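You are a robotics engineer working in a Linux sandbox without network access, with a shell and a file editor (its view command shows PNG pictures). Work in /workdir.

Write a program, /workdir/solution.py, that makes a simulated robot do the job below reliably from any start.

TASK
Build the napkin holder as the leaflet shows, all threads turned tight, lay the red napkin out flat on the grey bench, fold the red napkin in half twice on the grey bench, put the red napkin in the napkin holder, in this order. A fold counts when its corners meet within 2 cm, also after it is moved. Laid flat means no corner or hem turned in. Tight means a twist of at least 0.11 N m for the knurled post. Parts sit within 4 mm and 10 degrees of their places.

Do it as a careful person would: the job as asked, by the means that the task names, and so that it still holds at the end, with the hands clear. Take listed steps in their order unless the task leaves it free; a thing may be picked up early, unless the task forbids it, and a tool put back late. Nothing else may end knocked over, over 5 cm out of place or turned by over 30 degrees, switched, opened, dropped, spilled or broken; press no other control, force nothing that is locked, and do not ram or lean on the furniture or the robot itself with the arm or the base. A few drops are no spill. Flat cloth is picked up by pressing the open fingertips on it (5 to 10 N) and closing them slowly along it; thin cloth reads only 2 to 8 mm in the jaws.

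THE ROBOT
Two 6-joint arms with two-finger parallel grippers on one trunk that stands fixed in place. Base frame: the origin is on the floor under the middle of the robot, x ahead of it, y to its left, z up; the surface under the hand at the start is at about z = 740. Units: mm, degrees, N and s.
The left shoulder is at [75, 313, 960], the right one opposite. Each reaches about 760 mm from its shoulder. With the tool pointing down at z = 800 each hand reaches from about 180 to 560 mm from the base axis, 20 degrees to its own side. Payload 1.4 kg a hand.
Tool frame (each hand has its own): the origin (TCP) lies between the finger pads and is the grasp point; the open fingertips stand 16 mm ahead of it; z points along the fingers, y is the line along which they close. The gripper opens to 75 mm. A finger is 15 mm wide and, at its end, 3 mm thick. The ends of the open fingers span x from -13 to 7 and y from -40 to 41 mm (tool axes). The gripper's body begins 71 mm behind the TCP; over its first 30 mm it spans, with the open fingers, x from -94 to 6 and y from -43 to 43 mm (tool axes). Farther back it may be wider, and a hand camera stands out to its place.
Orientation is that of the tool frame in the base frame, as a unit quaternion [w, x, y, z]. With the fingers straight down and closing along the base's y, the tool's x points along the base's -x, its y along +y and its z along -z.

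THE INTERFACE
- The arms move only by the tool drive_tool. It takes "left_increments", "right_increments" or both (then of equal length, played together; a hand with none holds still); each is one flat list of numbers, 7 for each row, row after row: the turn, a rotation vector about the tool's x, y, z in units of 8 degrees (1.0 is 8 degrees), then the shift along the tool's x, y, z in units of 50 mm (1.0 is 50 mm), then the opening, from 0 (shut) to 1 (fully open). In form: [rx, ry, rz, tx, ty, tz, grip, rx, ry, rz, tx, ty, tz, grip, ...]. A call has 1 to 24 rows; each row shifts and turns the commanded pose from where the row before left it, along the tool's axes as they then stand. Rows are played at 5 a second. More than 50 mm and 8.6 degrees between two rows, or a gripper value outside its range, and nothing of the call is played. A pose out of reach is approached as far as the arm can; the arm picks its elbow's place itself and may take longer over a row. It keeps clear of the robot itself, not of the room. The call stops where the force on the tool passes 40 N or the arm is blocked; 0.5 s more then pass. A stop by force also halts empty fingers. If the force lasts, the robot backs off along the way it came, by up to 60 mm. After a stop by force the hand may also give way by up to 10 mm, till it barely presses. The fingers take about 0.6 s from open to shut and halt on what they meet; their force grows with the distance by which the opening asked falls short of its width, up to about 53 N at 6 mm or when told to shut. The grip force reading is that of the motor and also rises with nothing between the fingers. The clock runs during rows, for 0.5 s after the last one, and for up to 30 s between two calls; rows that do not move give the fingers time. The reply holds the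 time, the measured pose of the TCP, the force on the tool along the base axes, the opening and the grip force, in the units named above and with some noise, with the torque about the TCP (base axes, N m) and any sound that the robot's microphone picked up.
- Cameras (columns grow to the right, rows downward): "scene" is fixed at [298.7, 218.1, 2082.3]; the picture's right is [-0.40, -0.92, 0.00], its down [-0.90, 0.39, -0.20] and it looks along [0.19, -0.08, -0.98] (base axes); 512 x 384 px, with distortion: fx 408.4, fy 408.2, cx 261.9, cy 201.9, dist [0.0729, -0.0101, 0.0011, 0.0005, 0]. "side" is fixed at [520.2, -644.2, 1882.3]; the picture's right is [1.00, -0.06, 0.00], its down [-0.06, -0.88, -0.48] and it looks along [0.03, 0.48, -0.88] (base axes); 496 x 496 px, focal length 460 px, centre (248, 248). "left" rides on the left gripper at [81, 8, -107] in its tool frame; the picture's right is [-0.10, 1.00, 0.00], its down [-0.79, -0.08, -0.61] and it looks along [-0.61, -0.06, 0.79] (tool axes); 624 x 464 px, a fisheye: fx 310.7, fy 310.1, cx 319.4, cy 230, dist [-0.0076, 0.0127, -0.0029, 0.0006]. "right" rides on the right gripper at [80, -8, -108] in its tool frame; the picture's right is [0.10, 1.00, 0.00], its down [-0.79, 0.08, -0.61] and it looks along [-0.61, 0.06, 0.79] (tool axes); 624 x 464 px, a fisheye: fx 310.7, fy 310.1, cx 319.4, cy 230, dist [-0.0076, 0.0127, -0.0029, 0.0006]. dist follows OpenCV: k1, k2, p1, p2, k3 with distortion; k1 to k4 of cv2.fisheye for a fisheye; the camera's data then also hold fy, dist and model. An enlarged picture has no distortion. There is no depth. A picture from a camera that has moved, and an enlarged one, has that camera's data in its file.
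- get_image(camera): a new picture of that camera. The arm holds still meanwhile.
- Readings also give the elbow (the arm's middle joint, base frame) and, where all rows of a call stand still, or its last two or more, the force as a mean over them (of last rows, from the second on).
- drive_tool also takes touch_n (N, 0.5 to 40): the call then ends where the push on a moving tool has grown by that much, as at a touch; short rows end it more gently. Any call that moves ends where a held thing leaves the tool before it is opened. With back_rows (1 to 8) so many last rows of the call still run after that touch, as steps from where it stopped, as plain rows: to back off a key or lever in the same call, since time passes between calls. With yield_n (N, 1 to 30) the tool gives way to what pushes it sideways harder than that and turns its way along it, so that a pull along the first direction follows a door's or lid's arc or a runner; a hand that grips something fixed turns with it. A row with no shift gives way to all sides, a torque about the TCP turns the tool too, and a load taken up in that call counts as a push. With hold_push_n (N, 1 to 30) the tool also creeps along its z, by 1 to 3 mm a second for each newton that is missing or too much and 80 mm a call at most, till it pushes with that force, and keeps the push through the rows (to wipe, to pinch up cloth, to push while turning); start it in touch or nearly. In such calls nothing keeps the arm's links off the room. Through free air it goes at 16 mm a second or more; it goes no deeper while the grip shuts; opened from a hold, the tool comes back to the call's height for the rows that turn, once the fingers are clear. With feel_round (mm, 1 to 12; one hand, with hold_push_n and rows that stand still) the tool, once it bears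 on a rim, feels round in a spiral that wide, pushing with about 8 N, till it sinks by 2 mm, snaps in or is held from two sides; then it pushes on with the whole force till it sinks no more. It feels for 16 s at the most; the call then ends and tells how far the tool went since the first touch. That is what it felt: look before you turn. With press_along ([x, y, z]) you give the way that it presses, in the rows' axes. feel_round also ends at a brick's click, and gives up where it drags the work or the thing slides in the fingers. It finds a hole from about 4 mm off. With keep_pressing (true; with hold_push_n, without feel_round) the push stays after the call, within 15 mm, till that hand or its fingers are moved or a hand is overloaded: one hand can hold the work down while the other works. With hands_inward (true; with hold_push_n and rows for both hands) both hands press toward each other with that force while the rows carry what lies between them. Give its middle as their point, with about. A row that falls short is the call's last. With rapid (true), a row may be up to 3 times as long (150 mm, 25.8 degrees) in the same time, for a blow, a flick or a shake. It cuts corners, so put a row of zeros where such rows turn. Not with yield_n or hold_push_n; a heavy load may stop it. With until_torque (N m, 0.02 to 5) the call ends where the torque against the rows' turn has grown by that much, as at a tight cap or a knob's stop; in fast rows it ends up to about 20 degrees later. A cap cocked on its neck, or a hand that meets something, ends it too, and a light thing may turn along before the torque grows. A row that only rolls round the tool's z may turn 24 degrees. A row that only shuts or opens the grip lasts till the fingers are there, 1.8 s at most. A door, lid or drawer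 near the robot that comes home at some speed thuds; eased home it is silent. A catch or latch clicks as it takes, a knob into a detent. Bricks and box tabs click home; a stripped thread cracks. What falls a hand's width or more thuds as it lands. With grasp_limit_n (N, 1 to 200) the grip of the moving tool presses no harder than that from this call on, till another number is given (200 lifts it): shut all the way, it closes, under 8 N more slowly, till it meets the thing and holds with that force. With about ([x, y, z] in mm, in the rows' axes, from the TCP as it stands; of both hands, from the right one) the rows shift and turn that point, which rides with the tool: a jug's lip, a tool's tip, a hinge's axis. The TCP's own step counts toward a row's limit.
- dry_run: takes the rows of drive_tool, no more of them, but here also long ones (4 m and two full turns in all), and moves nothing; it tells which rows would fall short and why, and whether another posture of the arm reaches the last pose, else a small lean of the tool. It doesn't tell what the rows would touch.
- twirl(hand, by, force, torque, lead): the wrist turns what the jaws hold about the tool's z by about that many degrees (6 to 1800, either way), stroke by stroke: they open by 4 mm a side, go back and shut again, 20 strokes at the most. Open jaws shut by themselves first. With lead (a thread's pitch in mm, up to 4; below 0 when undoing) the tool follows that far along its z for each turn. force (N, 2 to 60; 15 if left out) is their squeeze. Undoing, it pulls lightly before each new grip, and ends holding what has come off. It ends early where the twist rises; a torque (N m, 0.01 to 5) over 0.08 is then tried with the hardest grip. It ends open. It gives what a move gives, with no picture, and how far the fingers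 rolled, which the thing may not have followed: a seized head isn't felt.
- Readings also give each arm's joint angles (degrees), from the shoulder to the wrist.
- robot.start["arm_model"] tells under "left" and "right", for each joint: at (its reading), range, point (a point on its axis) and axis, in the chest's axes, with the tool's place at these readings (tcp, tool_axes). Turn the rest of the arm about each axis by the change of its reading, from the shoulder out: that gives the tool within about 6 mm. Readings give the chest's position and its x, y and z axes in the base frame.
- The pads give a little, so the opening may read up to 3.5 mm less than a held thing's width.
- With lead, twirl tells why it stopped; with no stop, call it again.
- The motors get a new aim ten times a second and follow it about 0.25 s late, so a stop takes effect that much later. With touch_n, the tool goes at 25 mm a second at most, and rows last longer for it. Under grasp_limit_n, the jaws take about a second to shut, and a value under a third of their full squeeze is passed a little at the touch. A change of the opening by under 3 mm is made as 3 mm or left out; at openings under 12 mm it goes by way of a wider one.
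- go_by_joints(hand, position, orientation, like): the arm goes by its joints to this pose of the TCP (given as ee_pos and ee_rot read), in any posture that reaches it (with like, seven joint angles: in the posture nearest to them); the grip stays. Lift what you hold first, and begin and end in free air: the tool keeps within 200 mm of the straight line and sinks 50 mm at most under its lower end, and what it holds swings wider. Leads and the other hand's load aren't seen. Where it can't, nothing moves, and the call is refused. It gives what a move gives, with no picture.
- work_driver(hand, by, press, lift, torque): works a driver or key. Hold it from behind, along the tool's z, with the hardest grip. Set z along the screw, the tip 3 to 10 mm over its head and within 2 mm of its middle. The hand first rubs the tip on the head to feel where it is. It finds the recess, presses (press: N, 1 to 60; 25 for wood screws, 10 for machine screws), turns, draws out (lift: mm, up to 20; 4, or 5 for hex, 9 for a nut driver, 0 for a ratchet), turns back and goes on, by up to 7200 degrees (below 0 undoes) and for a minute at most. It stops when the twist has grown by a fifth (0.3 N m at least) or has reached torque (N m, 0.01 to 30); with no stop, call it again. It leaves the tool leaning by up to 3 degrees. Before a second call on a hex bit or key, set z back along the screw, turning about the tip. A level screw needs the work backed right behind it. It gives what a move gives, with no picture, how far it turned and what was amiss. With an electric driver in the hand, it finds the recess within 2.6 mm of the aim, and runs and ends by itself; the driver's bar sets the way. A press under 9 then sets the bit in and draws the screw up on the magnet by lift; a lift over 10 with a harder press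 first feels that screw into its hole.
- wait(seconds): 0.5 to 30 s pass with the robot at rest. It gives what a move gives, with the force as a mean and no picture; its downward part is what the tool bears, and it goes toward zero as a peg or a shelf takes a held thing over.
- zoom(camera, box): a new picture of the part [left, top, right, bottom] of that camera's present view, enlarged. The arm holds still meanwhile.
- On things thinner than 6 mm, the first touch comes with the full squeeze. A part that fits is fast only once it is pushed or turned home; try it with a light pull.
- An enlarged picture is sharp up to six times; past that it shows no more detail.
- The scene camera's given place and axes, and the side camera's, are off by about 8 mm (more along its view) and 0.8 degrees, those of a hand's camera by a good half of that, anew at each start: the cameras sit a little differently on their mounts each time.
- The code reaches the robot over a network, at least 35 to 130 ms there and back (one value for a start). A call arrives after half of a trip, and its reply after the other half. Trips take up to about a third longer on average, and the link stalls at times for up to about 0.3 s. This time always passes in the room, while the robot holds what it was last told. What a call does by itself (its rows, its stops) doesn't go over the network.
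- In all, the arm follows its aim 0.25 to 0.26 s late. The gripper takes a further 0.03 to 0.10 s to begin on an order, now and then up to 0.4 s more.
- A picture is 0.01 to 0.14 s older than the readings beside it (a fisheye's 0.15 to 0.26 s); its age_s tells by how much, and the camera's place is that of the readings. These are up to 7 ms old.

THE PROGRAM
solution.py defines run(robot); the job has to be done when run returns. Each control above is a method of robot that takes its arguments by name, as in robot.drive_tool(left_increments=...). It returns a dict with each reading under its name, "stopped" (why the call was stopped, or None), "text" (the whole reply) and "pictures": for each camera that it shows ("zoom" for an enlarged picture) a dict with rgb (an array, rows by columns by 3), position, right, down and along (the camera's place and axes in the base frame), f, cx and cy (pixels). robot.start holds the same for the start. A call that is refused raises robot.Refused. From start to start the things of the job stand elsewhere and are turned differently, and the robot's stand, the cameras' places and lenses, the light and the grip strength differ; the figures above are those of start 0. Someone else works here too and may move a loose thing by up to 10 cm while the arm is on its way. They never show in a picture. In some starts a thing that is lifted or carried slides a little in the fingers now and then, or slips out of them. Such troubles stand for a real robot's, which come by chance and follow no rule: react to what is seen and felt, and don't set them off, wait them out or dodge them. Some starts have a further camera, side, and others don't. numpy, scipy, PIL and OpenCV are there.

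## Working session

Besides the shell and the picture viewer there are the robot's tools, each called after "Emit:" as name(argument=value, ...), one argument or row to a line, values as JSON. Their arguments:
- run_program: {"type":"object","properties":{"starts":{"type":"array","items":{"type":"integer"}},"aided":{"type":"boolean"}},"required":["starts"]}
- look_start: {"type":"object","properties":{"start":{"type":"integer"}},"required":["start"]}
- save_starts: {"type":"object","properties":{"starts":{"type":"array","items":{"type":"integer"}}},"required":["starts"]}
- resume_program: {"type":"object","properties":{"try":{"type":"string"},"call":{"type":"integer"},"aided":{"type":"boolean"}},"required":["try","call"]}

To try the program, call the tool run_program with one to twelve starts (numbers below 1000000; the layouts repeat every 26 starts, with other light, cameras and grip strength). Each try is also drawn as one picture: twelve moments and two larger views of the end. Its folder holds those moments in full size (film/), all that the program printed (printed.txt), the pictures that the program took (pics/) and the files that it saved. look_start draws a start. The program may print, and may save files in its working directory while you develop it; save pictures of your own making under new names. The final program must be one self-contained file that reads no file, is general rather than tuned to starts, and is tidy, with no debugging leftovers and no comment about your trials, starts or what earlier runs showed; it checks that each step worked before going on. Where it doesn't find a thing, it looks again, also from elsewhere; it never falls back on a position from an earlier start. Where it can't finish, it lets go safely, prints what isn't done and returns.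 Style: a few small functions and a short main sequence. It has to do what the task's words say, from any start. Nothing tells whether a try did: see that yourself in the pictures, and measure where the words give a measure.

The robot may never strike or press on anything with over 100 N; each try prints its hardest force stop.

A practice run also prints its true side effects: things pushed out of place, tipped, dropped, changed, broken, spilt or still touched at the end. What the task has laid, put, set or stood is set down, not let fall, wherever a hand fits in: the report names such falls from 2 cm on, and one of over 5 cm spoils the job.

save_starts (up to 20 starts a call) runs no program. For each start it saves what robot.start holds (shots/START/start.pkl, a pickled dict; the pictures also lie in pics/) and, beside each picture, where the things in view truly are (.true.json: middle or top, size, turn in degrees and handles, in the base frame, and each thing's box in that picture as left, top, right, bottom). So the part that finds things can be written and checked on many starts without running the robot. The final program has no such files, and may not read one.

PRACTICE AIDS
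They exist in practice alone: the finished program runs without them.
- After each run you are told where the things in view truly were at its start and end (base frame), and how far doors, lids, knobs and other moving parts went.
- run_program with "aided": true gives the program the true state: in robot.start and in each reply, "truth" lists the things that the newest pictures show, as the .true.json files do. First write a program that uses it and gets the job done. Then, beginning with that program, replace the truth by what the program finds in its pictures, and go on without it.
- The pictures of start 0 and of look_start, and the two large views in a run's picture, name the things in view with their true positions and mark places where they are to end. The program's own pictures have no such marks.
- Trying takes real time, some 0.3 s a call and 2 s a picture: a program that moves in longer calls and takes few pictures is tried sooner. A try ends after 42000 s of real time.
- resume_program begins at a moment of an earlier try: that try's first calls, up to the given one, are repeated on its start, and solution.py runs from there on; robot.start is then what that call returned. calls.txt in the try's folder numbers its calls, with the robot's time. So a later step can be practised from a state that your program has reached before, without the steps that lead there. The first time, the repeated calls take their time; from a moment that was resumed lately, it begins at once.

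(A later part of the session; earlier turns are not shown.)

```bash
cd /workdir && cat src/g_cloth.py src/h_handling.py src/i_drape.py
```

```text
# ---------------------------------------------------------------- seeing the napkin

CLOTH_Z = BENCH_Z + 2


class Cloth:
    """The napkin's outline on the bench, as seen in one picture."""

    def __init__(self, room, view, z=CLOTH_Z, cell=1.0):
        corners = view.on_level(box((0, view.size[0] - 1), (0, view.size[1] - 1), (0,))[:, :2], z)
        self.plan = plan = Plan(view, z, np.maximum(corners.min(0)[:2], (0, -900)), np.minimum(corners.max(0)[:2], (1000, 600)), cell)
        logs = plan.logs - room.grey
        self.red = red = (logs[..., 0] - logs[..., 1]) * plan.seen
        yellow = logs[..., 1] - logs[..., 2]
        strong = np.uint8((red > 0.4) & (red > 1.8 * yellow))
        strong = cv2.morphologyEx(strong, cv2.MORPH_OPEN, disc(1.5 / cell))
        mask = cv2.morphologyEx(strong, cv2.MORPH_CLOSE, disc(14 / cell))
        mask |= cv2.dilate(mask, disc(5 / cell)) & cv2.morphologyEx(np.uint8((red > 0.1) & (red > yellow)), cv2.MORPH_OPEN, disc(2 / cell)) & (logs.mean(-1) > -0.1) & (red < 0.3)
        contours = cv2.findContours(mask, cv2.RETR_EXTERNAL, cv2.CHAIN_APPROX_NONE)[0]
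        if not contours:
            raise Failed("the napkin is not in sight")
        contour = max(contours, key=cv2.contourArea)
        self.mask = cv2.drawContours(np.zeros_like(mask), [contour], 0, 1, -1)
        self.depth = cv2.distanceTransform(self.mask, cv2.DIST_L2, 5) * cell
        self.area = self.mask.sum() * cell ** 2
        line = plan.place(contour[:, 0, ::-1])
        gone = np.r_[0, np.cumsum(norm(np.diff(ndimage.gaussian_filter1d(line, 2, axis=0, mode="wrap"), axis=0)))]
        self.outline = np.stack([np.interp(np.arange(0, gone[-1]), gone, c) for c in line.T], -1)
        self.centre = plan.place(np.argwhere(self.mask).mean(0))

    def read(self, image, points):
        cells = self.plan.cells(points)[..., ::-1]
        return sample(np.float32(image), cells.reshape(-1, 1, 2)).reshape(cells.shape[:-1])

    def tips(self, arm=26):
        """The outline's outward kinks: (place, direction inward, angle)."""
        ahead, behind = (unit(np.roll(self.outline, s, 0) - self.outline) for s in (-arm, arm))
        angle = np.degrees(np.arccos(np.clip((ahead * behind).sum(1), -1, 1)))
        inward = unit(ahead + behind)
        angle[self.read(self.mask, self.outline + 8 * inward) < 0.5] = 180
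        found = []
        for i in np.flatnonzero((angle == ndimage.minimum_filter1d(angle, arm, mode="wrap")) & (angle < 150)):
            sides = [np.take(self.outline, i + s * np.arange(5, arm + 4), 0, mode="wrap") for s in (1, -1)]
            ways = [unit(side[-8:].mean(0) - side[:8].mean(0)) for side in sides]
            meet = np.linalg.lstsq(np.c_[ways[0], -ways[1]], sides[1].mean(0) - sides[0].mean(0), rcond=None)[0]
            place = sides[0].mean(0) + meet[0] * ways[0]
            if norm(place - self.outline[i]) < 7:
                found.append((place, unit(ways[0] + ways[1]), np.degrees(np.arccos(ways[0] @ ways[1]))))
            else:
                found.append((self.outline[i], inward[i], angle[i]))
        return found


# ---------------------------------------------------------------- handling the napkin

FINGER_END = 16.0
ARM_STIFFNESS = 0.55  # N per mm


def leaning(hand, point, pitch, wrist):
    """The tool pose at a point, leaning outward by `pitch`, with the last two joints at `wrist`."""
    local = turn(Y, -pitch) @ turn(X, hand.side * (wrist[0] + hand.offsets[4] - 90)) @ turn(Z, hand.side * (wrist[1] + hand.offsets[5])) @ DOWN
    reach, offset = point - hand.base - shoulder(hand.side), local[:3, :3] @ WRIST_IN_TOOL
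    return pose(point, turn(Z, heading(reach) + np.degrees(np.arcsin(np.clip(offset[1] / norm(reach[:2]), -1, 1)))) @ local)


def pitch_of(hand, tool):
    q = hand.joints(tool) + hand.offsets
    return 180 - q[1:4].sum()


def upright(hand, point, wrist=None, pitch=0.0, slack=4.0):
    """The reachable tool pose at a point whose outward lean is nearest to `pitch`."""
    wrist = hand.joints(hand.aim)[4:] if wrist is None else wrist
    pitches = sorted(np.arange(-60, 140, 2.5), key=lambda p: abs(p - pitch))
    tools = np.array([leaning(hand, point, p, wrist) for p in pitches])
    room = hand.slack(tools)
    return tools[np.argmax(room >= min(slack, room.max()))]


def pinch_poses(hand, point, across):
    """Reachable tool poses that set both fingertips on a point of the bench, the most upright first."""
    tools = np.array([shift(point[0], point[1], CLOTH_Z) @ turn(Z, heading(across) + yaw) @ turn(Y, lean) @ DOWN @ shift(z=-FINGER_END)
                      for lean in (0, -10, 10, -20, 20, -30, 30, -40, 40) for yaw in (-90, 90)])
    return tools[hand.slack(tools) > 3]


def pinch(room, hand, tool, opening=30.0, press=7.0, steps=5):
    """Press the open fingertips on the cloth and close them."""
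    travel(room, hand, moved(tool, 45 * Z), opening)
    hand.go(moved(tool, 6 * Z), 20)
    hand.settle(moved(tool, 6 * Z), 2.0, 2)
    hand.nudge(-8 * Z, 8)
    aim = hand.aim
    widths = [opening] * 3 + list(np.linspace(opening, 0, steps + 1)[1:]) + [0] * 3
    room.rig.drive({hand: [(aim @ shift(0.05 * (i % 2)), w) for i, w in enumerate(widths)]}, hold_push_n=press)
    hand.command = hand.read @ shift(z=press / ARM_STIFFNESS)


def resync(*hands):
    for hand in hands:
        hand.command = hand.read.copy()


def sweep(rig, stops, step=30.0, **options):
    """Move hands together through poses, given as equally long lists."""
    paths = {hand: [] for hand in stops}
    last = {hand: hand.aim for hand in stops}
    for goals in zip(*stops.values()):
        count = max(len(hand.line(goal, step, last[hand])) for hand, goal in zip(stops, goals))
        for hand, goal in zip(stops, goals):
            paths[hand] += [(blend(last[hand], goal, (i + 1) / count), hand.opening) for i in range(count)]
            last[hand] = goal
    return rig.drive(paths, **options)


def tow(rig, ways, wrists=None, pitch=0.0, step=30.0):
    """Carry pinched cloth along polygons, one for each hand; on the first leg the hands turn to `wrists` and `pitch`."""
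    stops = {hand: np.r_[[at(hand.aim)], way] for hand, way in ways.items()}
    gone = np.r_[0, np.cumsum(np.max([norm(np.diff(way, axis=0)) for way in stops.values()], 0) + 1e-3)]
    marks = np.concatenate([np.linspace(a, b, int((b - a) / step) + 2)[1:] for a, b in zip(gone, gone[1:])])
    for hand, way in stops.items():
        points = np.stack([np.interp(marks, gone, c) for c in way.T], -1)
        first = np.r_[hand.joints(hand.aim)[4:], pitch_of(hand, hand.aim)]
        last = np.r_[wrists[hand] if wrists else first[:2], first[2] if pitch is None else pitch]
        angles = first + np.minimum(marks / gone[1], 1)[:, None] * (last - first)
        stops[hand] = [upright(hand, p, a[:2], a[2]) for p, a in zip(points, angles)]
    return sweep(rig, stops, step + 5)


def let_go(room, *hands, opening=30.0):
    room.rig.drive({hand: [(hand.aim, opening)] * 2 + [(p, opening) for p in hand.line(upright(hand, at(hand.aim) + 70 * Z, pitch=pitch_of(hand, hand.aim)), 25)] for hand in hands})


NAPKIN = 360.0


def pinch_places(cloth, tip, opening):
    """(middle, closing direction) of the pinch nearest to a tip that has both fingertips on the cloth."""
    place, inward = tip[:2]
    across = np.array([-inward[1], inward[0]])
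    spots = place + np.array([a * inward + b * across for a in range(6, 70, 2) for b in range(-20, 21, 2)])
    depth = np.minimum(*(cloth.read(cloth.depth, spots + s * opening / 2 * across) for s in (1, -1)))
    cost = norm(spots - place) + 1000 * (depth < 5)
    return spots[cost.argmin()], across


def stretch(rig, most, lag=11.0):
    """Move the hands apart till the cloth between them is taut; returns their distance."""
    way = unit((at(rig.left.aim) - at(rig.right.aim)) * [1, 1, 0])

    def spans():
        return [(at(a) - at(b)) @ way for a, b in ((rig.left.aim, rig.right.aim), (rig.left.pose, rig.right.pose))]

    def widen(by):
        sweep(rig, {hand: [moved(hand.aim, hand.side * by / 2 * way)] for hand in rig.hands}, 10)

    widen(8)
    rest_lag = np.subtract(*spans())
    while spans()[0] < most:
        widen(min(24, most + 1 - spans()[0]))
        print('      stretch', np.round(spans(), 1), rig.left.force @ way, rig.right.force @ way, rig.left.width, rig.right.width)
        if np.subtract(*spans()) - rest_lag > lag:
            widen(spans()[1] - spans()[0])
            break
    return spans()[1]


SIDEWAYS = attitudes((45, 60, 75, 90, 105), 15)


def snatch_poses(room, hand, point, run_up=70.0):
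    """Reachable, free tool poses that come at a point in the air from the side."""
    tools = SIDEWAYS.copy()
    tools[:, :3, 3] = point
    tools = tools[(hand.slack(tools) > 4) & (hand.slack(tools @ shift(z=-run_up)) > 3)]
    return tools[np.minimum(room.clearance(hand, tools, JAW_SPAN), room.clearance(hand, tools @ shift(z=-run_up), JAW_SPAN)) > 5]


# ---------------------------------------------------------------- carrying the napkin by a ridge
# A ridge's pose lies on the bench under its middle, with y along the ridge and x toward the cloth that trails.

FINGERTIPS = np.array([0.0, 0.0, FINGER_END])
LEANS = np.arange(0, 101, 2.5)


def within_reach(hand, tools, most=14.0, slack=5.0):
    """The tool poses, leaning outward about the fingertips as far as the reach needs, by `most` from one to the next."""
    tools = np.asarray(tools)
    tips = tools[:, :3, 3] + tools[:, :3, :3] @ FINGERTIPS
    axes = unit(np.cross((tips - shoulder(hand.side)) * [1, 1, 0], Z))

    def leant(leans):
        turns = Rotation.from_rotvec((axes * leans[..., None]).reshape(-1, 3), degrees=True).as_matrix()
        out = np.tile(tools, (len(leans), 1, 1, 1))
        out[..., :3, :3] = turns.reshape(len(leans), -1, 3, 3) @ tools[:, :3, :3]
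        out[..., :3, 3] = tips - out[..., :3, :3] @ FINGERTIPS
        return out

    room = hand.slack(leant(LEANS[:, None]))
    need = LEANS[np.argmax(room >= np.minimum(slack, room.max(0)), 0)]
    order = np.arange(len(need))
    return leant((need - most * np.abs(order[:, None] - order)).max(1)[None])[0]


def ridge_grips(place):
    """Tool poses in a ridge's frame that pinch it at a place along it."""
    return [shift(y=place) @ turn(X, lean) @ turn(Z, yaw) @ DOWN @ pose(-FINGERTIPS)
            for lean in (0, 10, -10, 20, -20, 30, -30) for yaw in (90, -90)]


def drape_stops(start, end, depth):
    """Ridge poses that lift cloth to hang `depth` long and bring it over its place, and those that then pull it out."""
    hang = end @ shift(depth + 20)
    lift = [start @ shift(z=0.5 * depth)] + [blend(start, hang, share) @ shift(z=depth + 25) @ turn(Y, -15 * share) for share in (0, 0.33, 0.67, 1)]
    pull = [end @ shift(x * depth + 5, 0, z * depth) @ turn(Y, -lead)
            for x, z, lead in ((1.08, 0.92, 15), (0.6, 0.81, 18), (0.23, 0.47, 22), (0.07, 0.21, 26), (-0.02, 0.06, 30))]
    return lift, pull


def plan_drape(room, start, end, span, depth):
    """For each hand the pinch and the poses that follow, chosen for reach and room; and the margin that is left."""
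    lift, pull = drape_stops(start, end, depth)
    best = (-np.inf, None)
    for ends in ((1, -1), (-1, 1)):
        ways = []
        for hand, sign in zip(room.rig.hands, ends):
            ways.append([])
            for grip in ridge_grips(sign * span / 2):
                pinch = start @ shift(z=CLOTH_Z - BENCH_Z) @ grip
                if hand.slack(pinch) > 3:
                    tools = np.r_[[pinch], within_reach(hand, [stop @ grip for stop in lift + pull])]
                    margin = min(hand.slack(tools).min(), room.clearance(hand, tools + 8 * (shift(z=1) - np.eye(4)), 40, other=False).min() - 2)
                    ways[-1].append((margin, tools))
        for (a, left), (b, right) in itertools.product(*ways):
            if min(a, b) > max(best[0], -10):
                margin = min(a, b, hands_apart(room.rig, left, right).min() - 10)
                if margin > best[0] + 0.3:
                    best = (margin, dict(zip(room.rig.hands, (left, right))))
    return best


def hands_apart(rig, lefts, rights, width=40.0):
    """The gap between the two arms, for pairs of tool poses."""
    gaps = []
    for tools in zip(lefts, rights):
        a, b = (arm_balls(hand, tool, width) for hand, tool in zip(rig.hands, tools))
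        a, b = a[a[:, 3] > 7], b[b[:, 3] > 7]
        gaps.append((norm(a[:, None, :3] - b[:, :3]) - a[:, 3:] - b[:, 3]).min())
    return np.array(gaps)
```

```bash
cd /workdir && cat dev/devtail.py tests/common.py tests/asm1.py; cat build.py; ls dev tests
```

```text
import pickle as _pk, time as _tm
np.set_printoptions(precision=1, suppress=True, linewidth=170)
class _Log:
    """dev wrapper: records every call"""
    def __init__(s, robot):
        s._r = robot; s.start = robot.start; s.Refused = robot.Refused; s.n = 0; s.last = robot.start; s.truth = robot.start.get('truth', [])
        s.f = open('calls.pkl', 'wb'); _pk.dump(('start', {}, robot.start), s.f); s.t0 = _tm.time()
    def __getattr__(s, name):
        def call(**k):
            r = getattr(s._r, name)(**k); s.n += 1; s.last = r
            if 'truth' in r: s.truth = r['truth']
            _pk.dump((name, k, r), s.f); s.f.flush()
            if r.get('stopped'): print('   [%d stopped] %s' % (s.n, r['stopped'][:150]))
            for key in r:
                if 'sound' in key or 'heard' in key: print('   [%d %s] %s' % (s.n, key, r[key]))
            return r
        return call
def things(rig, name):
    return [t for t in rig.robot.truth if t['name'] == name]
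class _P(_pk.Pickler):
    def persistent_id(s, o):
        if isinstance(o, _Log): return 'robot'
        if isinstance(o, type) and globals().get(o.__name__) is o: return 'G:' + o.__name__
    def reducer_override(s, o):
        if globals().get(type(o).__name__) is type(o) and not isinstance(o, _Log):
            d = dict(o.__dict__)
            if isinstance(o, View): d['tones'] = {}
            return (object.__new__, (type(o),), d)
        return NotImplemented
def checkpoint(room, name, extra=None):
    n = room.rig.robot.n
    with open(f'ck_{n}.pkl', 'wb') as f: _P(f).dump((room, extra, n))
    print(f'[checkpoint {name}: call {n}]')
def restore(robot, run, n):
    class U(_pk.Unpickler):
        def persistent_load(s, i): return robot if i == 'robot' else globals()[i[2:]]
    room, extra, robot.n = U(open(f'/workdir/runs/{run}/ck_{n}.pkl', 'rb')).load()
    return room, extra
def keep(view, name):
    cv2.imwrite(name + '.png', view.rgb[..., ::-1])
    d = {k: v for k, v in view.__dict__.items() if k not in ('tones', 'hand')}; d['hand'] = view.hand.name if view.hand else None
    _pk.dump(d, open(name + '.pk', 'wb'))
import os as _os
def start_no(): return int(_os.getcwd().split('start')[-1].split('_')[0])
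def surveyed(robot):
    """dev: survey with cache per start number"""
    path = f'/workdir/cache/{start_no()}.pkl'
    room = Room(robot); rig = room.rig
    if _os.path.exists(path):
        d = _pk.load(open(path, 'rb'))
        room.bench, room.holder, room.board, rig.scene_pose = d['room']
        for h in rig.hands: h.offsets, h.base, h.mount = d[h.name]
        for h in rig.hands: h.follow(h.arc(rest_pose(h)) + [rest_pose(h)])
    else:
        survey(room)
        _pk.dump({'room': (room.bench, room.holder, room.board, rig.scene_pose), **{h.name: (h.offsets, h.base, h.mount) for h in rig.hands}}, open(path, 'wb'))
    robot.get_image(camera='scene')
    t = [t for t in robot.truth if t['name'] == 'napkin holder' and 'centre' in t]
    b = [t for t in robot.truth if t['name'] == 'rail board']
    room.off = np.zeros(3)
    if t: room.off[:2] = (at(room.holder) - t[0]['centre'])[:2] if not b else ((at(room.holder) - t[0]['centre'] + at(room.board) - b[0]['centre']) / 2)[:2]
    return room
def true_corners(room):
    room.rig.robot.get_image(camera='scene')
    n = things(room.rig, 'red napkin')[0]
    return np.array(n['own_corners']) + room.off, n['lies_open']
def see(room, name=None, low=(180, -330), high=(760, 400)):
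    rig = room.rig; v = rig.overview()
    if not hasattr(room, 'grey'):
        P = Plan(v, 740, (0, -900), (1000, 600), 10.0); room.grey = np.median(P.logs[P.seen & within(P.points, room.bench, BENCH_SIZE / 2)], 0)
    z = rig.zoom(v, box((low[0], high[0]), (low[1], high[1]), (740,)))
    z.truth = [t for t in rig.robot.truth if t['name'] == 'red napkin']; z.grey = room.grey; z.off = room.off
    if name: keep(z, name)
    return Cloth(room, z)
def clock(room, what):
    print(f'{what}: sim {room.rig.reply["time"]:.0f} real {_tm.time() - room.rig.robot.t0:.0f} call {room.rig.robot.n}')
import traceback as _tb, builtins as _bi
_logf = open('log.txt', 'w')
def print(*a, **k):
    _bi.print(*a, file=_logf, flush=True)
def say(*a):
    print(*a); _bi.print(*a)
def guard(f):
    def run(robot):
        try: f(_Log(robot))
        except Exception as e:
            print(_tb.format_exc()); say('EXC', repr(e)[:150], [f'{x.name}:{x.lineno}' for x in _tb.extract_tb(e.__traceback__)[-4:]])
    return run
def lane(room):
    h = carry(room.holder, HOLDER[0].points)[:, 1].max(); b = carry(room.board, BOARD[0].points)[:, 1].min()
    return carry(room.bench, (-BENCH_SIZE[0] / 2, 0, 0))[0], (h + b) / 2
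_tn = [0]
def trace(sights, name):
    sights = sights if isinstance(sights, list) else [sights]
    for v in {id(s.view): s.view for s in sights}.values():
        im = v.rgb.copy()
        for s in sights:
            if s.view is not v: continue
            for u in v.pixels(s.contour(4.0)[0]): cv2.circle(im, tuple(int(a * 16) for a in u), 14, (255, 0, 255), -1, cv2.LINE_AA, 4)
            if len(s.rays):
                for u, o in zip(v.pixels(s.rays), np.abs(s.misses()) < 2.5 * s.noise): cv2.circle(im, tuple(int(a * 16) for a in u), 14, (0, 255, 0) if o else (255, 0, 0), -1, cv2.LINE_AA, 4)
        cv2.putText(im, f'{_tn[0]} {name}', (4, v.size[1] - 8), 0, 0.7, (255, 255, 0), 2)
        cv2.imwrite(f't{_tn[0]:03d}.jpg', im[..., ::-1]); print(f'   t{_tn[0]} {name}'); _tn[0] += 1
def truth_of(room, part):
    name = {'post': 'knurled post', 'rail': 'wire rail'}.get(part.kind.name, part.kind.name)
    c = [t for t in things(room.rig, name) if 'centre' in t]
    if not c: return 'no truth'
    t = min(c, key=lambda t: norm(t['centre'] - part.middle))
    return f"err {part.middle - t['centre'] - getattr(room, 'off', 0)} tilt {np.degrees(np.arccos(part.pose[2, 2])):.0f}/{t['tilt']}"
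def down(p, yaw, pitch=0.0):
    return pose(p, turn(Y, pitch) @ turn(Z, yaw) @ DOWN)
def report(room, name):
    park(room, *room.rig.hands); see(room, name); tc, o = true_corners(room); say(name, o, tc.round().tolist()); checkpoint(room, name); clock(room, name)
    return tc
def corners(room, what=''):
    tc, o = true_corners(room); say(what, o, tc.round().astype(int).tolist()); return tc
def sidez(room, name, pts):
    v = room.rig.picture('side'); u = np.clip(v.project(pts), 0, 495); a = u.min(0) - 10; b = u.max(0) + 10
    keep(View(room.rig.robot.zoom(camera='side', box=[int(max(a[0], 0)), int(max(a[1], 0)), int(min(b[0], 496)), int(min(b[1], 496))])['pictures']['zoom']), name)
def snapshot(h, name):
    keep(h.rig.zoom(h.picture(), carry(h.pose, box((-25, 25), (-50, 50), (16,)))), name)
def pinches(room, tools, opening, press, watch=None, rock=0.0, step=5.0, lift=True, cycles=1):
    rig = room.rig
    for h, t in tools.items(): travel(room, h, moved(t, 30 * Z), opening)
    sweep(rig, {h: [moved(t, 4 * Z)] for h, t in tools.items()}, 20); rig.settle({h: moved(t, 4 * Z) for h, t in tools.items()}, 1.5, 2)
    base = {h: moved(h.aim, -6 * Z) for h in tools}
    def aim(h, share=1.0, a=0.0): return h.pushing(rocked(base[h], a), -share * press * Z, TIP)
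    rig.drive({h: [(aim(h, s, rock * s), opening) for s in (0, 0.3, 0.6, 1, 1)] for h in tools})
    e1 = {h: untwist(inv(t) @ h.pose) for h, t in tools.items()}; f = {h: h.force for h in tools}
    if watch:
        for h in tools: snapshot(h, watch + h.name[0] + 'a')
    ws = list(np.linspace(opening, 0, int(round(opening / step)) + 1)[1:]); ws = [w for w in ws if w > 11]
    rocks = rock * np.cos(np.linspace(0, np.pi * cycles, len(ws) + 1)[1:])
    rig.drive({h: [(aim(h, 1, a) @ shift(0.6 * (i % 2)), v) for i, (v, a) in enumerate(zip(ws + [0, 0], [*rocks, 0, 0]))] for h in tools})
    for h, t in tools.items():
        if watch: snapshot(h, watch + h.name[0] + 'c')
        say(h.name, at(t)[:2].round(), 'o', opening, 'p', press, 'rock', rock, 'w', h.width); print(f[h], e1[h], untwist(inv(t) @ h.pose))
    ok = [h.width > 0.3 for h in tools]
    if not lift: rig.drive({h: [(aim(h) @ shift(0.6 * (i % 2)), v) for i, v in enumerate(np.linspace(13, opening, 4))] for h in tools})
    sweep(rig, {h: [base[h], moved(base[h], 30 * Z)] for h in tools}, 15)
    return ok
def hem_tool(h, p, across):
    t = pinch_poses(h, p, across); t = t[t[:, 2, 2] < t[0, 2, 2] + 0.001]
    return t[np.argmax(h.slack(t))]
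def yaw_of(t): return heading(-t[:3, 0])
TIP = np.array([0, 0, 16.])
def rocked(t, a): return t @ pose(TIP) @ turn(X, a) @ pose(-TIP)
def gaps(tc): return [round(float(norm(tc[a] - tc[b]))) for a, b in itertools.combinations(range(4), 2)]
def dry(rig, goals, opening=40):
    rows = {}
    for h, g in goals.items():
        s = untwist(inv(h.command) @ h.motors(g)); rows[h.name + '_increments'] = [float(v) for v in [*(s[3:] / 8), *(s[:3] / 50), opening / 75]]
    return rig.robot.dry_run(**rows)['text']
def tip_pose(p, yaw, lean): return shift(p[0], p[1], CLOTH_Z) @ turn(Z, yaw) @ turn(Y, -lean) @ DOWN @ shift(z=-FINGER_END)
def drape(room, plan, name, opening=40):
    rig = room.rig
    if not all(pinches(room, {h: t[0] for h, t in plan.items()}, opening, 12)): return False
    sweep(rig, {h: t[1:6] for h, t in plan.items()}, 40); rig.update(robot_of(rig).wait(seconds=1)); tc = corners(room, 'hang'); sidez(room, name + 'side', np.r_[tc, [at(h.pose) for h in plan]])
    sweep(rig, {h: t[6:7] for h, t in plan.items()})
    r = rig.drive({h: [(p, 0) for p in t[7:10]] for h, t in plan.items()}, rapid=True)
    sweep(rig, {h: t[10:] for h, t in plan.items()}); corners(room, f'down {r} {[h.width for h in plan]}')
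    rig.drive({h: [(h.aim, 14), (h.aim @ shift(z=-15), 22), (h.aim @ shift(z=-40), 22)] for h in plan})
    sweep(rig, {h: [moved(h.aim, 40 * Z)] for h in plan})
    return True
def robot_of(rig): return rig.robot
def tell(plan):
    say([(h.name, at(t[0])[:2].round().tolist(), round(heading(t[0][:3, 0])), [round(float(np.degrees(np.arccos(-p[2, 2])))) for p in t[[0, 5, -1]]], round(float(h.slack(t).min()))) for h, t in plan.items()])
def relink(room):
    for p in room.parts: p.kind = {'post': POST, 'rail': RAIL}.get(p.kind.name, PLATE); p.balls = p.kind.balls
def tp(room, name='knurled post'):
    room.rig.robot.get_image(camera='side'); return [(t['centre'], t['yaw'], t['tilt']) for t in things(room.rig, name) if 'centre' in t and t['centre'][1] < 0]
@guard
def run(robot):
    room = surveyed(robot); rig = room.rig
    park(room, *rig.hands); find_clutter(room)
    build_holder(room)
    park(room, *rig.hands); checkpoint(room, 'built'); say('built', rig.robot.n)
"""build.py [test.py]: concatenate src/*.py (+ dev tail + test) into solution.py"""
import sys,glob
src=''.join(open(f).read() for f in sorted(glob.glob('/workdir/src/*.py')))
open('/workdir/dev/lib.py','w').write(src)
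if len(sys.argv)>1:
    src+=open('/workdir/dev/devtail.py').read()+'\n'+''.join(open(f).read()+'\n' for f in sys.argv[1:])
compile(src,'solution.py','exec')
open('/workdir/solution.py','w').write(src)
dev:
a.png
b.png
c2.py
c3.py
clut.py
coarse.py
devtail.py
dims.py
drags.py
drapes.py
drift.py
f2.py
fingers.py
h2.py
h3.py
holder.py
kin0.py
kin1.py
layouts.py
lib.py
m.sh
mont.py
moves.py
plans.py
poses.pkl
s7.py
s8.py
s9.py
seats.py
short.py
show.py
size.py
spots.py
stiff.py
sub.py
t.sh
t1.py
tail.py
util.py
vc.py
when.py
zoomcheck.py

tests:
air1.py
asm1.py
asm2.py
calib.py
close.py
cloth0.py
cloth1.py
cloth2.py
cloth3.py
common.py
common_old.py
dry1.py
dry2.py
dry3.py
find1.py
flat1.py
flat2.py
flat3.py
flat4.py
fling1.py
fold1.py
fold2.py
fold3.py
hang.py
look3.py
pinch1.py
pinch2.py
shake1.py
survey.py
```

```bash
cd /workdir && cat dev/t.sh dev/util.py | head -80; ls runs | tail -20; grep -n "name plate" runs/053_start3/log.txt | head -40
```

```text
#!/bin/bash
# t.sh RUN cols size first last | RUN:n ... : montage of trace pictures
python3 - "$@" <<'PY'
import sys,os; sys.path.insert(0,'/workdir/dev')
from util import *
import glob
cols,size=int(sys.argv[1]),int(sys.argv[2]); ims=[];lab=[]
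for a in sys.argv[3:]:
    if '_start' in a: run=a; continue
    lo,_,hi=a.partition('-')
    for n in range(int(lo),int(hi or lo)+1):
        p=f'/workdir/runs/{run}/t{n:03d}.jpg'
        if not os.path.exists(p): continue
        im=np.array(Image.open(p).convert('RGB')); k=size/max(im.shape[:2]); ims.append(cv2.resize(im,None,fx=k,fy=k,interpolation=cv2.INTER_AREA)); lab.append(run.split('start')[1])
mont(ims,'/workdir/a.png',cols,1,lab)
PY
import json,pickle,sys
sys.path.insert(0,'/workdir/dev')
from lib import *
from PIL import Image
from mont import mont
np.set_printoptions(precision=2,suppress=True,linewidth=170)
def loadpic(path):
    d=json.load(open(path.replace('.png','.json'))); d['rgb']=np.array(Image.open(path).convert('RGB')); return View(d)
def calls(run):
    f=open(f'/workdir/runs/{run}/calls.pkl','rb'); out=[]
    while True:
        try: out.append(pickle.load(f))
        except EOFError: return out
def save(p,rgb): Image.fromarray(rgb).save(p)
def shot(i): return pickle.load(open(f'/workdir/shots/{i}/start.pkl','rb'))
def truth(i): return json.load(open(f'/workdir/shots/{i}/pics/000_scene.true.json'))['things']
def readpose(r,h):
    w,x,y,z=r[h+'_ee_rot']; return pose(r[h+'_ee_pos'],Rotation.from_quat([x,y,z,w]).as_matrix())
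def draw(sights,scale=1,crop=False):
    v=sights[0].view; im=cv2.resize(v.rgb,None,fx=scale,fy=scale,interpolation=cv2.INTER_CUBIC); U=[]
    for s in sights:
        p=s.contour(4.0)[0]; U.append(v.pixels(p))
        for u in v.pixels(p): cv2.circle(im,tuple(int(a*16) for a in (u+.5)*scale-.5),12,(255,0,255),-1,cv2.LINE_AA,4)
        if hasattr(s,'rays'):
            ok=np.abs(s.misses())<2.5*s.noise
            for u,o in zip(v.pixels(s.rays),ok): cv2.circle(im,tuple(int(a*16) for a in (u+.5)*scale-.5),12,(0,255,0) if o else (255,0,0),-1,cv2.LINE_AA,4)
    if crop and len(np.concatenate(U)):
        U=np.concatenate(U)*scale; a=np.maximum(U.min(0)-25,0).astype(int); b=(U.max(0)+25).astype(int); im=im[a[1]:b[1],a[0]:b[0]]
    return im
def handviews(run):
    """(hand, view, last reading) for each hand picture"""
    out=[];last=None
    for n,a,r in calls(run):
        if 'left_ee_pos' in r: last=r
        if n=='get_image' and a['camera'] in('left','right'): out.append((a['camera'],View(r['pictures'][a['camera']]),last))
    return out
def sildist(solids,T,rays):
    d=[(rays@s.placed(T).outline()[2].T).max(1) for s in solids if s.look]
    return np.min(d,0)
def refine_shape(P,sigma,groups,iters=3):
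    """groups: list of (unknowns,[(sight,shapefn)]); joint GN with Schur complement"""
    P0=P.copy();P=P.copy()
    for it in range(iters):
        A=np.diag(1/sigma**2);b=(P-P0)/sigma**2;keep=[];allr=[]
        for us,ss in groups:
            def f(P): return np.concatenate([sildist(fn(P),s.relation(),s.rays)*s.view.focal[0]/s.noise for s,fn in ss])
            r=f(P);allr.append(r);w=1/(1+(r/2)**2)**2
            Jp=np.array([(f(P+0.02*e)-r)/0.02 for e in np.eye(len(P))]);Ju=[]
            for u in us:
                for k in range(6):
                    u.step[k]+=.005;Ju.append((f(P)-r)/.005);u.step[k]-=.005
            Ju=np.array(Ju);st=np.concatenate([u.step for u in us])
            C=np.linalg.inv((Ju*w)@Ju.T+np.eye(len(st)));B=(Jp*w)@Ju.T;g=(Ju*w)@r+st
            A+=(Jp*w)@Jp.T-B@C@B.T;b+=(Jp*w)@r-B@C@g;keep.append((us,C,B,g))
        dP=-np.linalg.solve(A,b);P+=dP
        for us,C,B,g in keep:
            for u,d in zip(us,(-C@(g+B.T@dP)).reshape(-1,6)): u.step+=d
        print('med',np.median(np.abs(np.concatenate(allr))),P)
    return P
def kept(run,name):
    v=object.__new__(View); v.__dict__=pickle.load(open(f'/workdir/runs/{run}/{name}.pk','rb')); v.tones={}; return v
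def loadck(run,n):
    import lib
    class U(pickle.Unpickler):
050_start4
050_start9
051_start0
051_start13
051_start2
051_start20
051_start24
051_start4
052_start0
052_start13
052_start2
052_start20
052_start24
052_start4
053_start1
053_start20
053_start24
053_start3
053_start5
053_start6
238:   t133 name plate 0.04 a2
239:Trying again: a name plate is not where it was.
240:[checkpoint fit a name plate: call 748]
245:   t138 name plate 0.00 a2
246:   t139 name plate 1.00 a0
248:   t140 name plate 1.00 a0
251:   t141 name plate 1.00 a0
252:[checkpoint fit a name plate: call 780]
254:   t142 name plate 0.99 a0
255:   t143 name plate 0.91 a0
257:[checkpoint fit a name plate: call 800]
258:   t144 name plate 0.99 a0
263:   push name plate (0, 0, 0) [ 1.5  2.   9.7  0.2 -0.5  0.1] [-1.6  0.2  4.7] 11.4 err [-1.8 -4.7  0.9] tilt 1/180
264:   push name plate (0, 3, 0) [ 2.9  3.9  9.4  0.3 -0.9  0.2] [-2.7  1.1  3.8] 10.7 err [-1.5 -5.5  0.6] tilt 1/179
265:   push name plate (0, -3, 0) [ 1.1 -3.7 -2.  -0.4  0.1  0. ] [ 0.6 -0.3  3.1] -1.0 err [-1.9 -6.4  1.1] tilt 0/180
```

```bash
cd /workdir && sh dev/t.sh 3 480 053_start3 139-144
```

```text
(no output)
```

View /workdir/a.png

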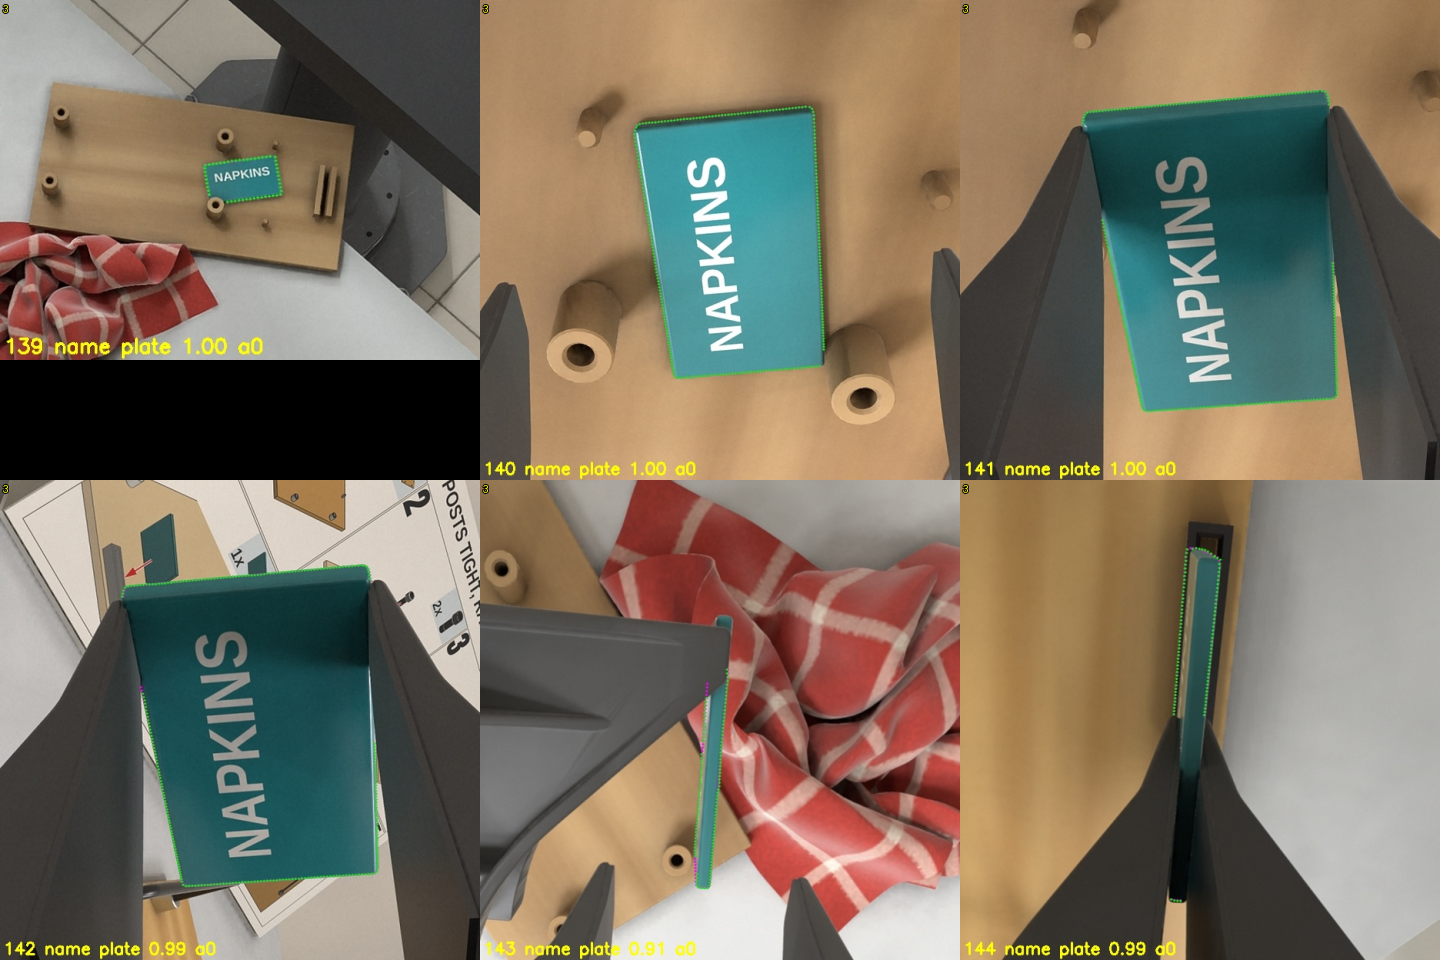

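```bash
cd /workdir && cp -r src /tmp/src_ctx7 && PYTHONPATH=dev python3 - <<'EOF'
from sub import sub
# 1 plate upright
sub('e_parts.py', '''def spot(room, part, view, whole):
    """Look for a loose part in a picture, which is all or a piece of the whole; tells whether it was seen."""
    last, best = part.pose, (1.1, None)
    for likely, part.pose in spots(room, part, view):
        share, found = match(room, part, enlarge(room, whole, part, 13), (2, 2, 2), (5, 5, 6))
        best = max(best, (likely + share, bedded(room, part.kind, found if share > 0.62 else part.pose)), key=lambda option: option[0])
''', '''def right_way_up(view, plate):
    """Of the two poses that fit a name plate's outline, the one with the pale lettering in its upper half."""
    lettering = box((0,), np.linspace(-24, 24, 25), np.linspace(23, 30, 6))
    return min((plate, plate @ shift(z=40) @ turn(X, 180)), key=lambda t: sample(tone(view, "teal"), view.project(carry(t, lettering))[None]).mean())


def spot(room, part, view, whole):
    """Look for a loose part in a picture, which is all or a piece of the whole; tells whether it was seen."""
    last, best = part.pose, (1.1, None)
    for likely, part.pose in spots(room, part, view):
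        near = enlarge(room, whole, part, 13)
        share, found = match(room, part, near, (2, 2, 2), (5, 5, 6))
        found = found if share > 0.62 else part.pose
        found = right_way_up(near, found) if part.kind is PLATE else found
        best = max(best, (likely + share, bedded(room, part.kind, found)), key=lambda option: option[0])
''')
# 2 plate grips
sub('e_parts.py', '''    last = [g for y in (0, 8, -8) for g in grips_along(shift(y=y, z=30), 4, (0,), (0, 15, -15, 30, -30, 45, -45), 6)]
''', '''    last = [g for y in (0, 8, -8, 18, -18) for g in grips_along(shift(y=y, z=30), 4, (0,), (0, 15, -15, 30, -30, 45, -45), 6)]
''')
# 4 search tests the seat
sub('e_parts.py', '''    if part.stand is not None:
        part.pose = stand = room.board @ part.stand
        part.on_board = measure(room, part, rig.overview(), (4, 4, 1), (2, 2, 3))
        if part.on_board:
            part.pose = stand
            return
''', '''    places = [room.board @ part.stand, room.holder @ part.seat] if part.stand is not None else []
    for place in places:
        part.pose, part.on_board = place, place is places[0]
        if measure(room, part, rig.overview(), (4, 4, 1), (2, 2, 3)):
            part.pose = place
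            return
''')
# 5 rail swing
sub('f_assemble.py', '''def check_grasp(room, hand):''', '''def swung(rail, view):
    """The pose of a held rail, which may have swung round its bar between the fingers."""
    camera, options = [view.tool, view.hand.mount], []
    for angle in (0, 15, -15, 30, -30, 50, -50, 70, -70):
        bar = Unknown(rail.pose @ shift(z=56) @ turn(Y, angle), 2, (3, 7, 3))
        sight = Sight(view, camera, [bar, shift(z=-56)], RAIL.solids, own_hand(view, camera))
        fit([sight], [bar], NEAR_SEARCH)
        options.append((3 * sight.matched() - sight.expected - 15 * (angle != 0), resolve(sight.body) if angle else rail.pose, sight, angle))
    _o = max(options, key=lambda option: option[0]); trace(_o[2], f"swung {_o[3]} {[o[0] for o in options]}")
    return max(options, key=lambda option: option[0])[1]


def check_grasp(room, hand):''')
sub('f_assemble.py', '''    view, best = hand.picture(), 0.0
''', '''    view, best = hand.picture(), 0.0
    if part.kind is RAIL:
        part.pose = swung(part, view)
        hand.grasp = inv(hand.pose) @ part.pose
''')
sub('f_assemble.py', '''        share, found = match(room, part, enlarge(room, view, part, 2 * mm + 3), (mm, 0.5, mm), (3, 2.5 * mm, 3), hand.pose)
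''', '''        share, found = match(room, part, enlarge(room, view, part, 2 * mm + 3), (mm, 0.5, mm), (3, 2.5 * mm, 3), hand.pose)
''')
# 6 grounded
sub('f_assemble.py', '''def pick_up(room, part):''', '''def grounded(room, part, view):
    """A part's pose, slid along the line of sight to the height at which it must lie or stand."""
    resting = room.board @ part.stand if part.on_board else bedded(room, part.kind, part.pose)
    ray = part.middle - at(view.pose)
    return moved(part.pose, ray * np.clip(carry(resting, part.kind.middle)[2] - part.middle[2], -3, 3) / min(ray[2], -0.6 * norm(ray)))


def pick_up(room, part):''')
sub('f_assemble.py', '''        seen = part.pose if measure(room, part, view, (6, 6, 3), 8) else None
        if seen is None and (part.on_board or not spot(room, part, view, view)):
            raise Mishap(f"a {part.kind.name} is not where it was")
        if not part.on_board:
''', '''        seen = grounded(room, part, view) if measure(room, part, view, (6, 6, 3), 8) else None
        if seen is None and (part.on_board or not spot(room, part, view, view)):
            raise Mishap(f"a {part.kind.name} is not where it was")
        if not part.on_board and part.pose[2, 2] < 0.9:
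''')
sub('f_assemble.py', '''    resting = room.board @ part.stand if part.on_board else bedded(room, part.kind, part.pose)
''', '''    resting = room.board @ part.stand if part.on_board else bedded(room, part.kind, part.pose)
''')
sub('f_assemble.py', '''if apart(hand.pose, tool)[0] > 4.5 or''', '''if apart(hand.pose, tool)[0] > 7 or''')
# 3 push_in
sub('f_assemble.py', '''    probes = [(0, 0, 0)] + [(0, y, 0) for y in (3, -3, 6, -6, 9, -9) if kind is PLATE]
    for probe in probes + [radius * turn(Z, a)[:3, 0] for radius in (1.8, 3.5) for a in range(0, 360, 60)]:
''', '''    probes = [(0, 0, 0)] + [(0, y, 0) for y in (3, -3, 6, -6, 9, -9) if kind is PLATE]
    probes += [tuple(radius * turn(Z, a)[:3, 0]) for radius in (1.8, 3.5) for a in range(0, 360, 60)]
    heights = {}
    for _ in range(len(probes)):
        limit = np.clip(max(heights.values(), default=0) - 6, depth, depth + 3)
        probe = min(heights, key=heights.get) if min(heights.values(), default=limit) < limit else probes.pop(0)
''')
sub('f_assemble.py', '''        height = part.pose[2, 3] - seat[2, 3] + FLEX * max(0, hand.force[2])
        print("   push", kind.name, probe, untwist(inv(seat) @ part.pose), hand.force, round(height, 1), truth_of(room, part))
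        if height < depth or "snap" in room.rig.heard:
''', '''        heights[probe] = part.pose[2, 3] - seat[2, 3] + FLEX * max(0, hand.force[2])
        print("   push", kind.name, np.array(probe), untwist(inv(seat) @ part.pose), hand.force, round(heights[probe], 1), truth_of(room, part))
        if heights[probe] < limit or "snap" in room.rig.heard:
''')
# 4 slot_in
sub('f_assemble.py', '''    part.pose = seat
    look_at(room, hand, part.middle, 190, along=room.holder[:3, :3] @ (0, -1, -1.2), lowest=830)
    holder, seen = sight_seat(room, part)
    off = inv(holder @ part.seat) @ part.pose
    print("   seated", seen, carry(off, part.kind.middle) - part.kind.middle, np.degrees(np.arccos(min(1, off[2, 2]))), truth_of(room, part))
    if not seen:
        raise Mishap("the name plate is not in its slot")
    return norm(carry(off, part.kind.middle) - part.kind.middle) < 3.5 and abs(off[2, 1]) < np.sin(np.radians(5))
''', '''    part.pose = seat
    view = look_at(room, hand, part.middle, 190, along=room.holder[:3, :3] @ (0, -1, -1.2), lowest=830)
    seat = sight_holder(room, view, [([part.pose], part.kind.solids)])[0].value @ part.seat
    part.pose = seat
    require(measure(room, part, view, (1, 4, 4), (4, 2, 1), seat), "the name plate is not in its slot")
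    off = inv(seat) @ part.pose
    print("   seated", carry(off, part.kind.middle) - part.kind.middle, np.degrees(np.arcsin(off[2, 1])), truth_of(room, part))
    return norm(carry(off, part.kind.middle) - part.kind.middle) < 4.5 and abs(off[2, 1]) < np.sin(np.radians(5))
''')
sub('f_assemble.py', '''    place = Unknown(middle, (2, 0.5, 2), (3, 4, 3)) if hand.part else Unknown(middle, 4, 6)
''', '''    place = Unknown(middle, (2, 0.5, 2), (3, 4, 3))
''')
sub('f_assemble.py', '''own_hand(view, whole.camera) + [([holder], HOLDER[1:])] * (hand.part is None))]''', '''own_hand(view, whole.camera))]''')
sub('f_assemble.py', '''    """Correct the pose of a part at or over its seat; returns the holder's pose as seen with it, and whether the part was seen."""''', '''    """Correct the pose of a part that is held over its seat; returns the holder's pose as seen with it."""''')
sub('f_assemble.py', '''    seen = sights[2].matched() > 0.5 * max(20, sights[2].expected)
    trace(sights[1:], f"seat {np.round([s.matched() / max(20, s.expected) for s in sights], 2)}")
    if seen:
        part.pose = resolve(body)
        hand.grasp = inv(hand.pose) @ part.pose
    return holder.value, seen
''', '''    trace(sights[1:], f"seat {np.round([s.matched() / max(20, s.expected) for s in sights], 2)}")
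    if sights[2].matched() > 0.5 * max(20, sights[2].expected):
        part.pose = resolve(body)
        hand.grasp = inv(hand.pose) @ part.pose
    return holder.value
''')
sub('f_assemble.py', '''sight_seat(room, part)[0] @ turned''', '''sight_seat(room, part) @ turned''')
EOF
python3 build.py && cat dev/layouts.py && cat dev/sub.py
```

```text
from util import *
def layout(i):
    T={}
    for cam in ('scene','side'):
        for t in json.load(open(f'/workdir/shots/{i}/pics/000_{cam}.true.json'))['things']:
            T.setdefault(t['name'],[]); 
            if not any(np.allclose(u.get('centre',u.get('top')),t.get('centre',t.get('top')),atol=1) and u.keys()==t.keys() for u in T[t['name']]): T[t['name']].append(t)
    return T
if __name__=='__main__':
    T=layout(2)
    for k,v in T.items():
        for t in v: print({a:b for a,b in t.items() if a!='box'})
class FakeRobot:
    def __init__(s,i): s.start=shot(i)
def true_room(i):
    T=layout(i); room=Room(FakeRobot(i)); g=lambda n,k='centre': [t for t in T[n] if k in t][0]
    b=g('grey bench','top'); room.bench=flat_pose(*b['top'][:2],b['yaw']+90)
    h=g('napkin holder'); room.holder=flat_pose(*h['centre'][:2],h['yaw']); b=g('rail board'); room.board=flat_pose(*b['centre'][:2],b['yaw'])
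    room.T=T
    return room
def free_floor(room,points):
    """distance of bench points from holder, board and bench edges / far zone"""
    p=np.c_[points[...,:2].reshape(-1,2),np.full(points[...,0].size,745.)]
    d=[Block(room.holder,(HOLDER_HALF,HOLDER_HALF,99)).distance(p),Block(room.board,(*BOARD_HALF,99)).distance(p)]
    x=carry(inv(room.bench),p)[:,0]+395
    return np.min(d+[x,490-x],0).reshape(points.shape[:-1])
def sub(path, old, new):
    path='/workdir/src/'+path if '/' not in path else path
    s=open(path).read(); assert s.count(old)==1,(path,old,s.count(old)); open(path,'w').write(s.replace(old,new))
```

```bash
cd /workdir && cat > dev/plates.py <<'EOF'
from layouts import *
import time
for i in map(int,sys.argv[1:]):
    room=true_room(i); list_parts(room)
    for h in room.rig.hands: h.command=h.read=park_pose(h)
    if not workable(room,room.holder,4):
        try:
            g,by=plan_drag(room); room.holder=dragged(room.holder,carry(room.holder@g,(0,0,16)),by)
        except Exception as e: print(i,'drag',e)
    for p in room.parts[:4]: p.fast=True; p.on_board=False; p.pose=room.holder@p.seat
    p=room.parts[4]; w=seating_grips(room,p); t=time.time()
    s,n,o=choose_pick(room,room.rig.left,p,w)
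    if n is None: print(i,'none'); continue
    m=plan_meeting(room,room.rig.left,p,inv(PLATE.grips[n]),4,*w)
    print(i,len(w[0]),round(s,1),n,at(PLATE.grips[n]).round(),'gap',gaps_beside(PLATE,inv(PLATE.grips[n]),4,w[0]).max().round(1),'meet',round(m[0],1),m[2] is not None and (at(PLATE.grips[m[2]]).round(),np.degrees(np.arccos(-PLATE.grips[m[2]][2,2])).round()),round(time.time()-t,1))
EOF
cd dev && python3 plates.py 0 1 2 3 4 5 6 7 8 9 10 11 12 13 14 15 16 17 19 20 21 22 23 24 25
```

```text
0 50 7.4 89 [  0. -32.  39.] gap 24.2 meet 29.0 (array([ 0., 21., 35.]), np.float64(30.0)) 8.7
1 28 7.4 89 [  0. -32.  39.] gap 24.2 meet 29.0 (array([ 0., 21., 35.]), np.float64(30.0)) 2.4
2 50 7.4 89 [  0. -32.  39.] gap 24.2 meet 29.0 (array([ 0., 21., 35.]), np.float64(30.0)) 8.3
3 32 6.7 89 [  0. -32.  39.] gap 24.2 meet 25.1 (array([ 0., 21., 35.]), np.float64(30.0)) 4.1
4 58 7.4 89 [  0. -32.  39.] gap 17.6 meet 29.0 (array([ 0., 21., 35.]), np.float64(30.0)) 9.3
5 32 7.4 89 [  0. -32.  39.] gap 24.2 meet 29.0 (array([ 0., 21., 35.]), np.float64(30.0)) 3.9
6 50 5.2 74 [ 0. 30. 41.] gap 11.2 meet 18.0 (array([  0., -22.,  34.]), np.float64(45.0)) 8.4
7 54 7.4 89 [  0. -32.  39.] gap 24.2 meet 29.0 (array([ 0., 21., 35.]), np.float64(30.0)) 5.0
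8 36 4.8 89 [  0. -32.  39.] gap 24.2 meet 25.1 (array([ 0., 21., 35.]), np.float64(30.0)) 2.3
9 40 7.4 89 [  0. -32.  39.] gap 24.2 meet 29.0 (array([ 0., 21., 35.]), np.float64(30.0)) 4.2
10 64 7.4 89 [  0. -32.  39.] gap 17.6 meet 29.0 (array([ 0., 21., 35.]), np.float64(30.0)) 7.5
11 30 5.8 89 [  0. -32.  39.] gap 24.2 meet 21.5 (array([ 0., 22., 34.]), np.float64(45.0)) 3.0
12 40 7.4 89 [  0. -32.  39.] gap 24.2 meet 29.0 (array([ 0., 21., 35.]), np.float64(30.0)) 4.0
13 46 7.1 89 [  0. -32.  39.] gap 24.2 meet 26.8 (array([ 0., 21., 35.]), np.float64(30.0)) 5.8
14 66 7.4 89 [  0. -32.  39.] gap 24.2 meet 29.0 (array([ 0., 21., 35.]), np.float64(30.0)) 7.8
15 30 7.4 89 [  0. -32.  39.] gap 24.2 meet 29.0 (array([ 0., 21., 35.]), np.float64(30.0)) 3.1
16 22 5.8 89 [  0. -32.  39.] gap 24.2 meet 21.5 (array([ 0., 22., 34.]), np.float64(45.0)) 2.3
17 40 7.4 89 [  0. -32.  39.] gap 24.2 meet 29.0 (array([ 0., 21., 35.]), np.float64(30.0)) 3.0
19 50 7.4 89 [  0. -32.  39.] gap 24.2 meet 29.0 (array([ 0., 21., 35.]), np.float64(30.0)) 5.5
20 66 7.4 89 [  0. -32.  39.] gap 24.2 meet 29.0 (array([ 0., 21., 35.]), np.float64(30.0)) 5.7
21 50 7.4 89 [  0. -32.  39.] gap 24.2 meet 29.0 (array([ 0., 21., 35.]), np.float64(30.0)) 6.0
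22 50 7.4 89 [  0. -32.  39.] gap 24.2 meet 29.0 (array([ 0., 21., 35.]), np.float64(30.0)) 6.3
23 50 7.4 89 [  0. -32.  39.] gap 24.2 meet 29.0 (array([ 0., 21., 35.]), np.float64(30.0)) 6.4
24 66 7.4 89 [  0. -32.  39.] gap 24.2 meet 29.0 (array([ 0., 21., 35.]), np.float64(30.0)) 7.8
25 36 6.8 89 [  0. -32.  39.] gap 24.2 meet 25.6 (array([ 0., 21., 35.]), np.float64(30.0)) 3.8
```

```bash
cd /workdir && PYTHONPATH=dev python3 - <<'EOF'
from sub import sub
sub('f_assemble.py', '''    upright = -kind.grips[:kind.last, 2, 2]
    numbers = np.flatnonzero(margins > min(4, margins.max() - 1))
    return numbers, (np.minimum(margins, 8) + 40 * (upright - 1))[numbers]
''', '''    upright, aside = -kind.grips[:kind.last, 2, 2], np.abs(kind.grips[:kind.last, 1, 3])
    numbers = np.flatnonzero(margins > min(4, margins.max() - 1))
    return numbers, (np.minimum(margins, 8) + 40 * (upright - 1) - aside / 5)[numbers]
''')
EOF
cat > tests/asm1.py <<'EOF'
@guard
def run(robot):
    room = surveyed(robot); rig = room.rig
    park(room, *rig.hands); find_clutter(room)
    build_holder(room)
    park(room, *rig.hands); checkpoint(room, 'built'); clock(room, 'built'); say('built', rig.robot.n, round(rig.reply['time']))
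EOF
python3 build.py tests/common.py tests/asm1.py
```

```text
(no output)
```

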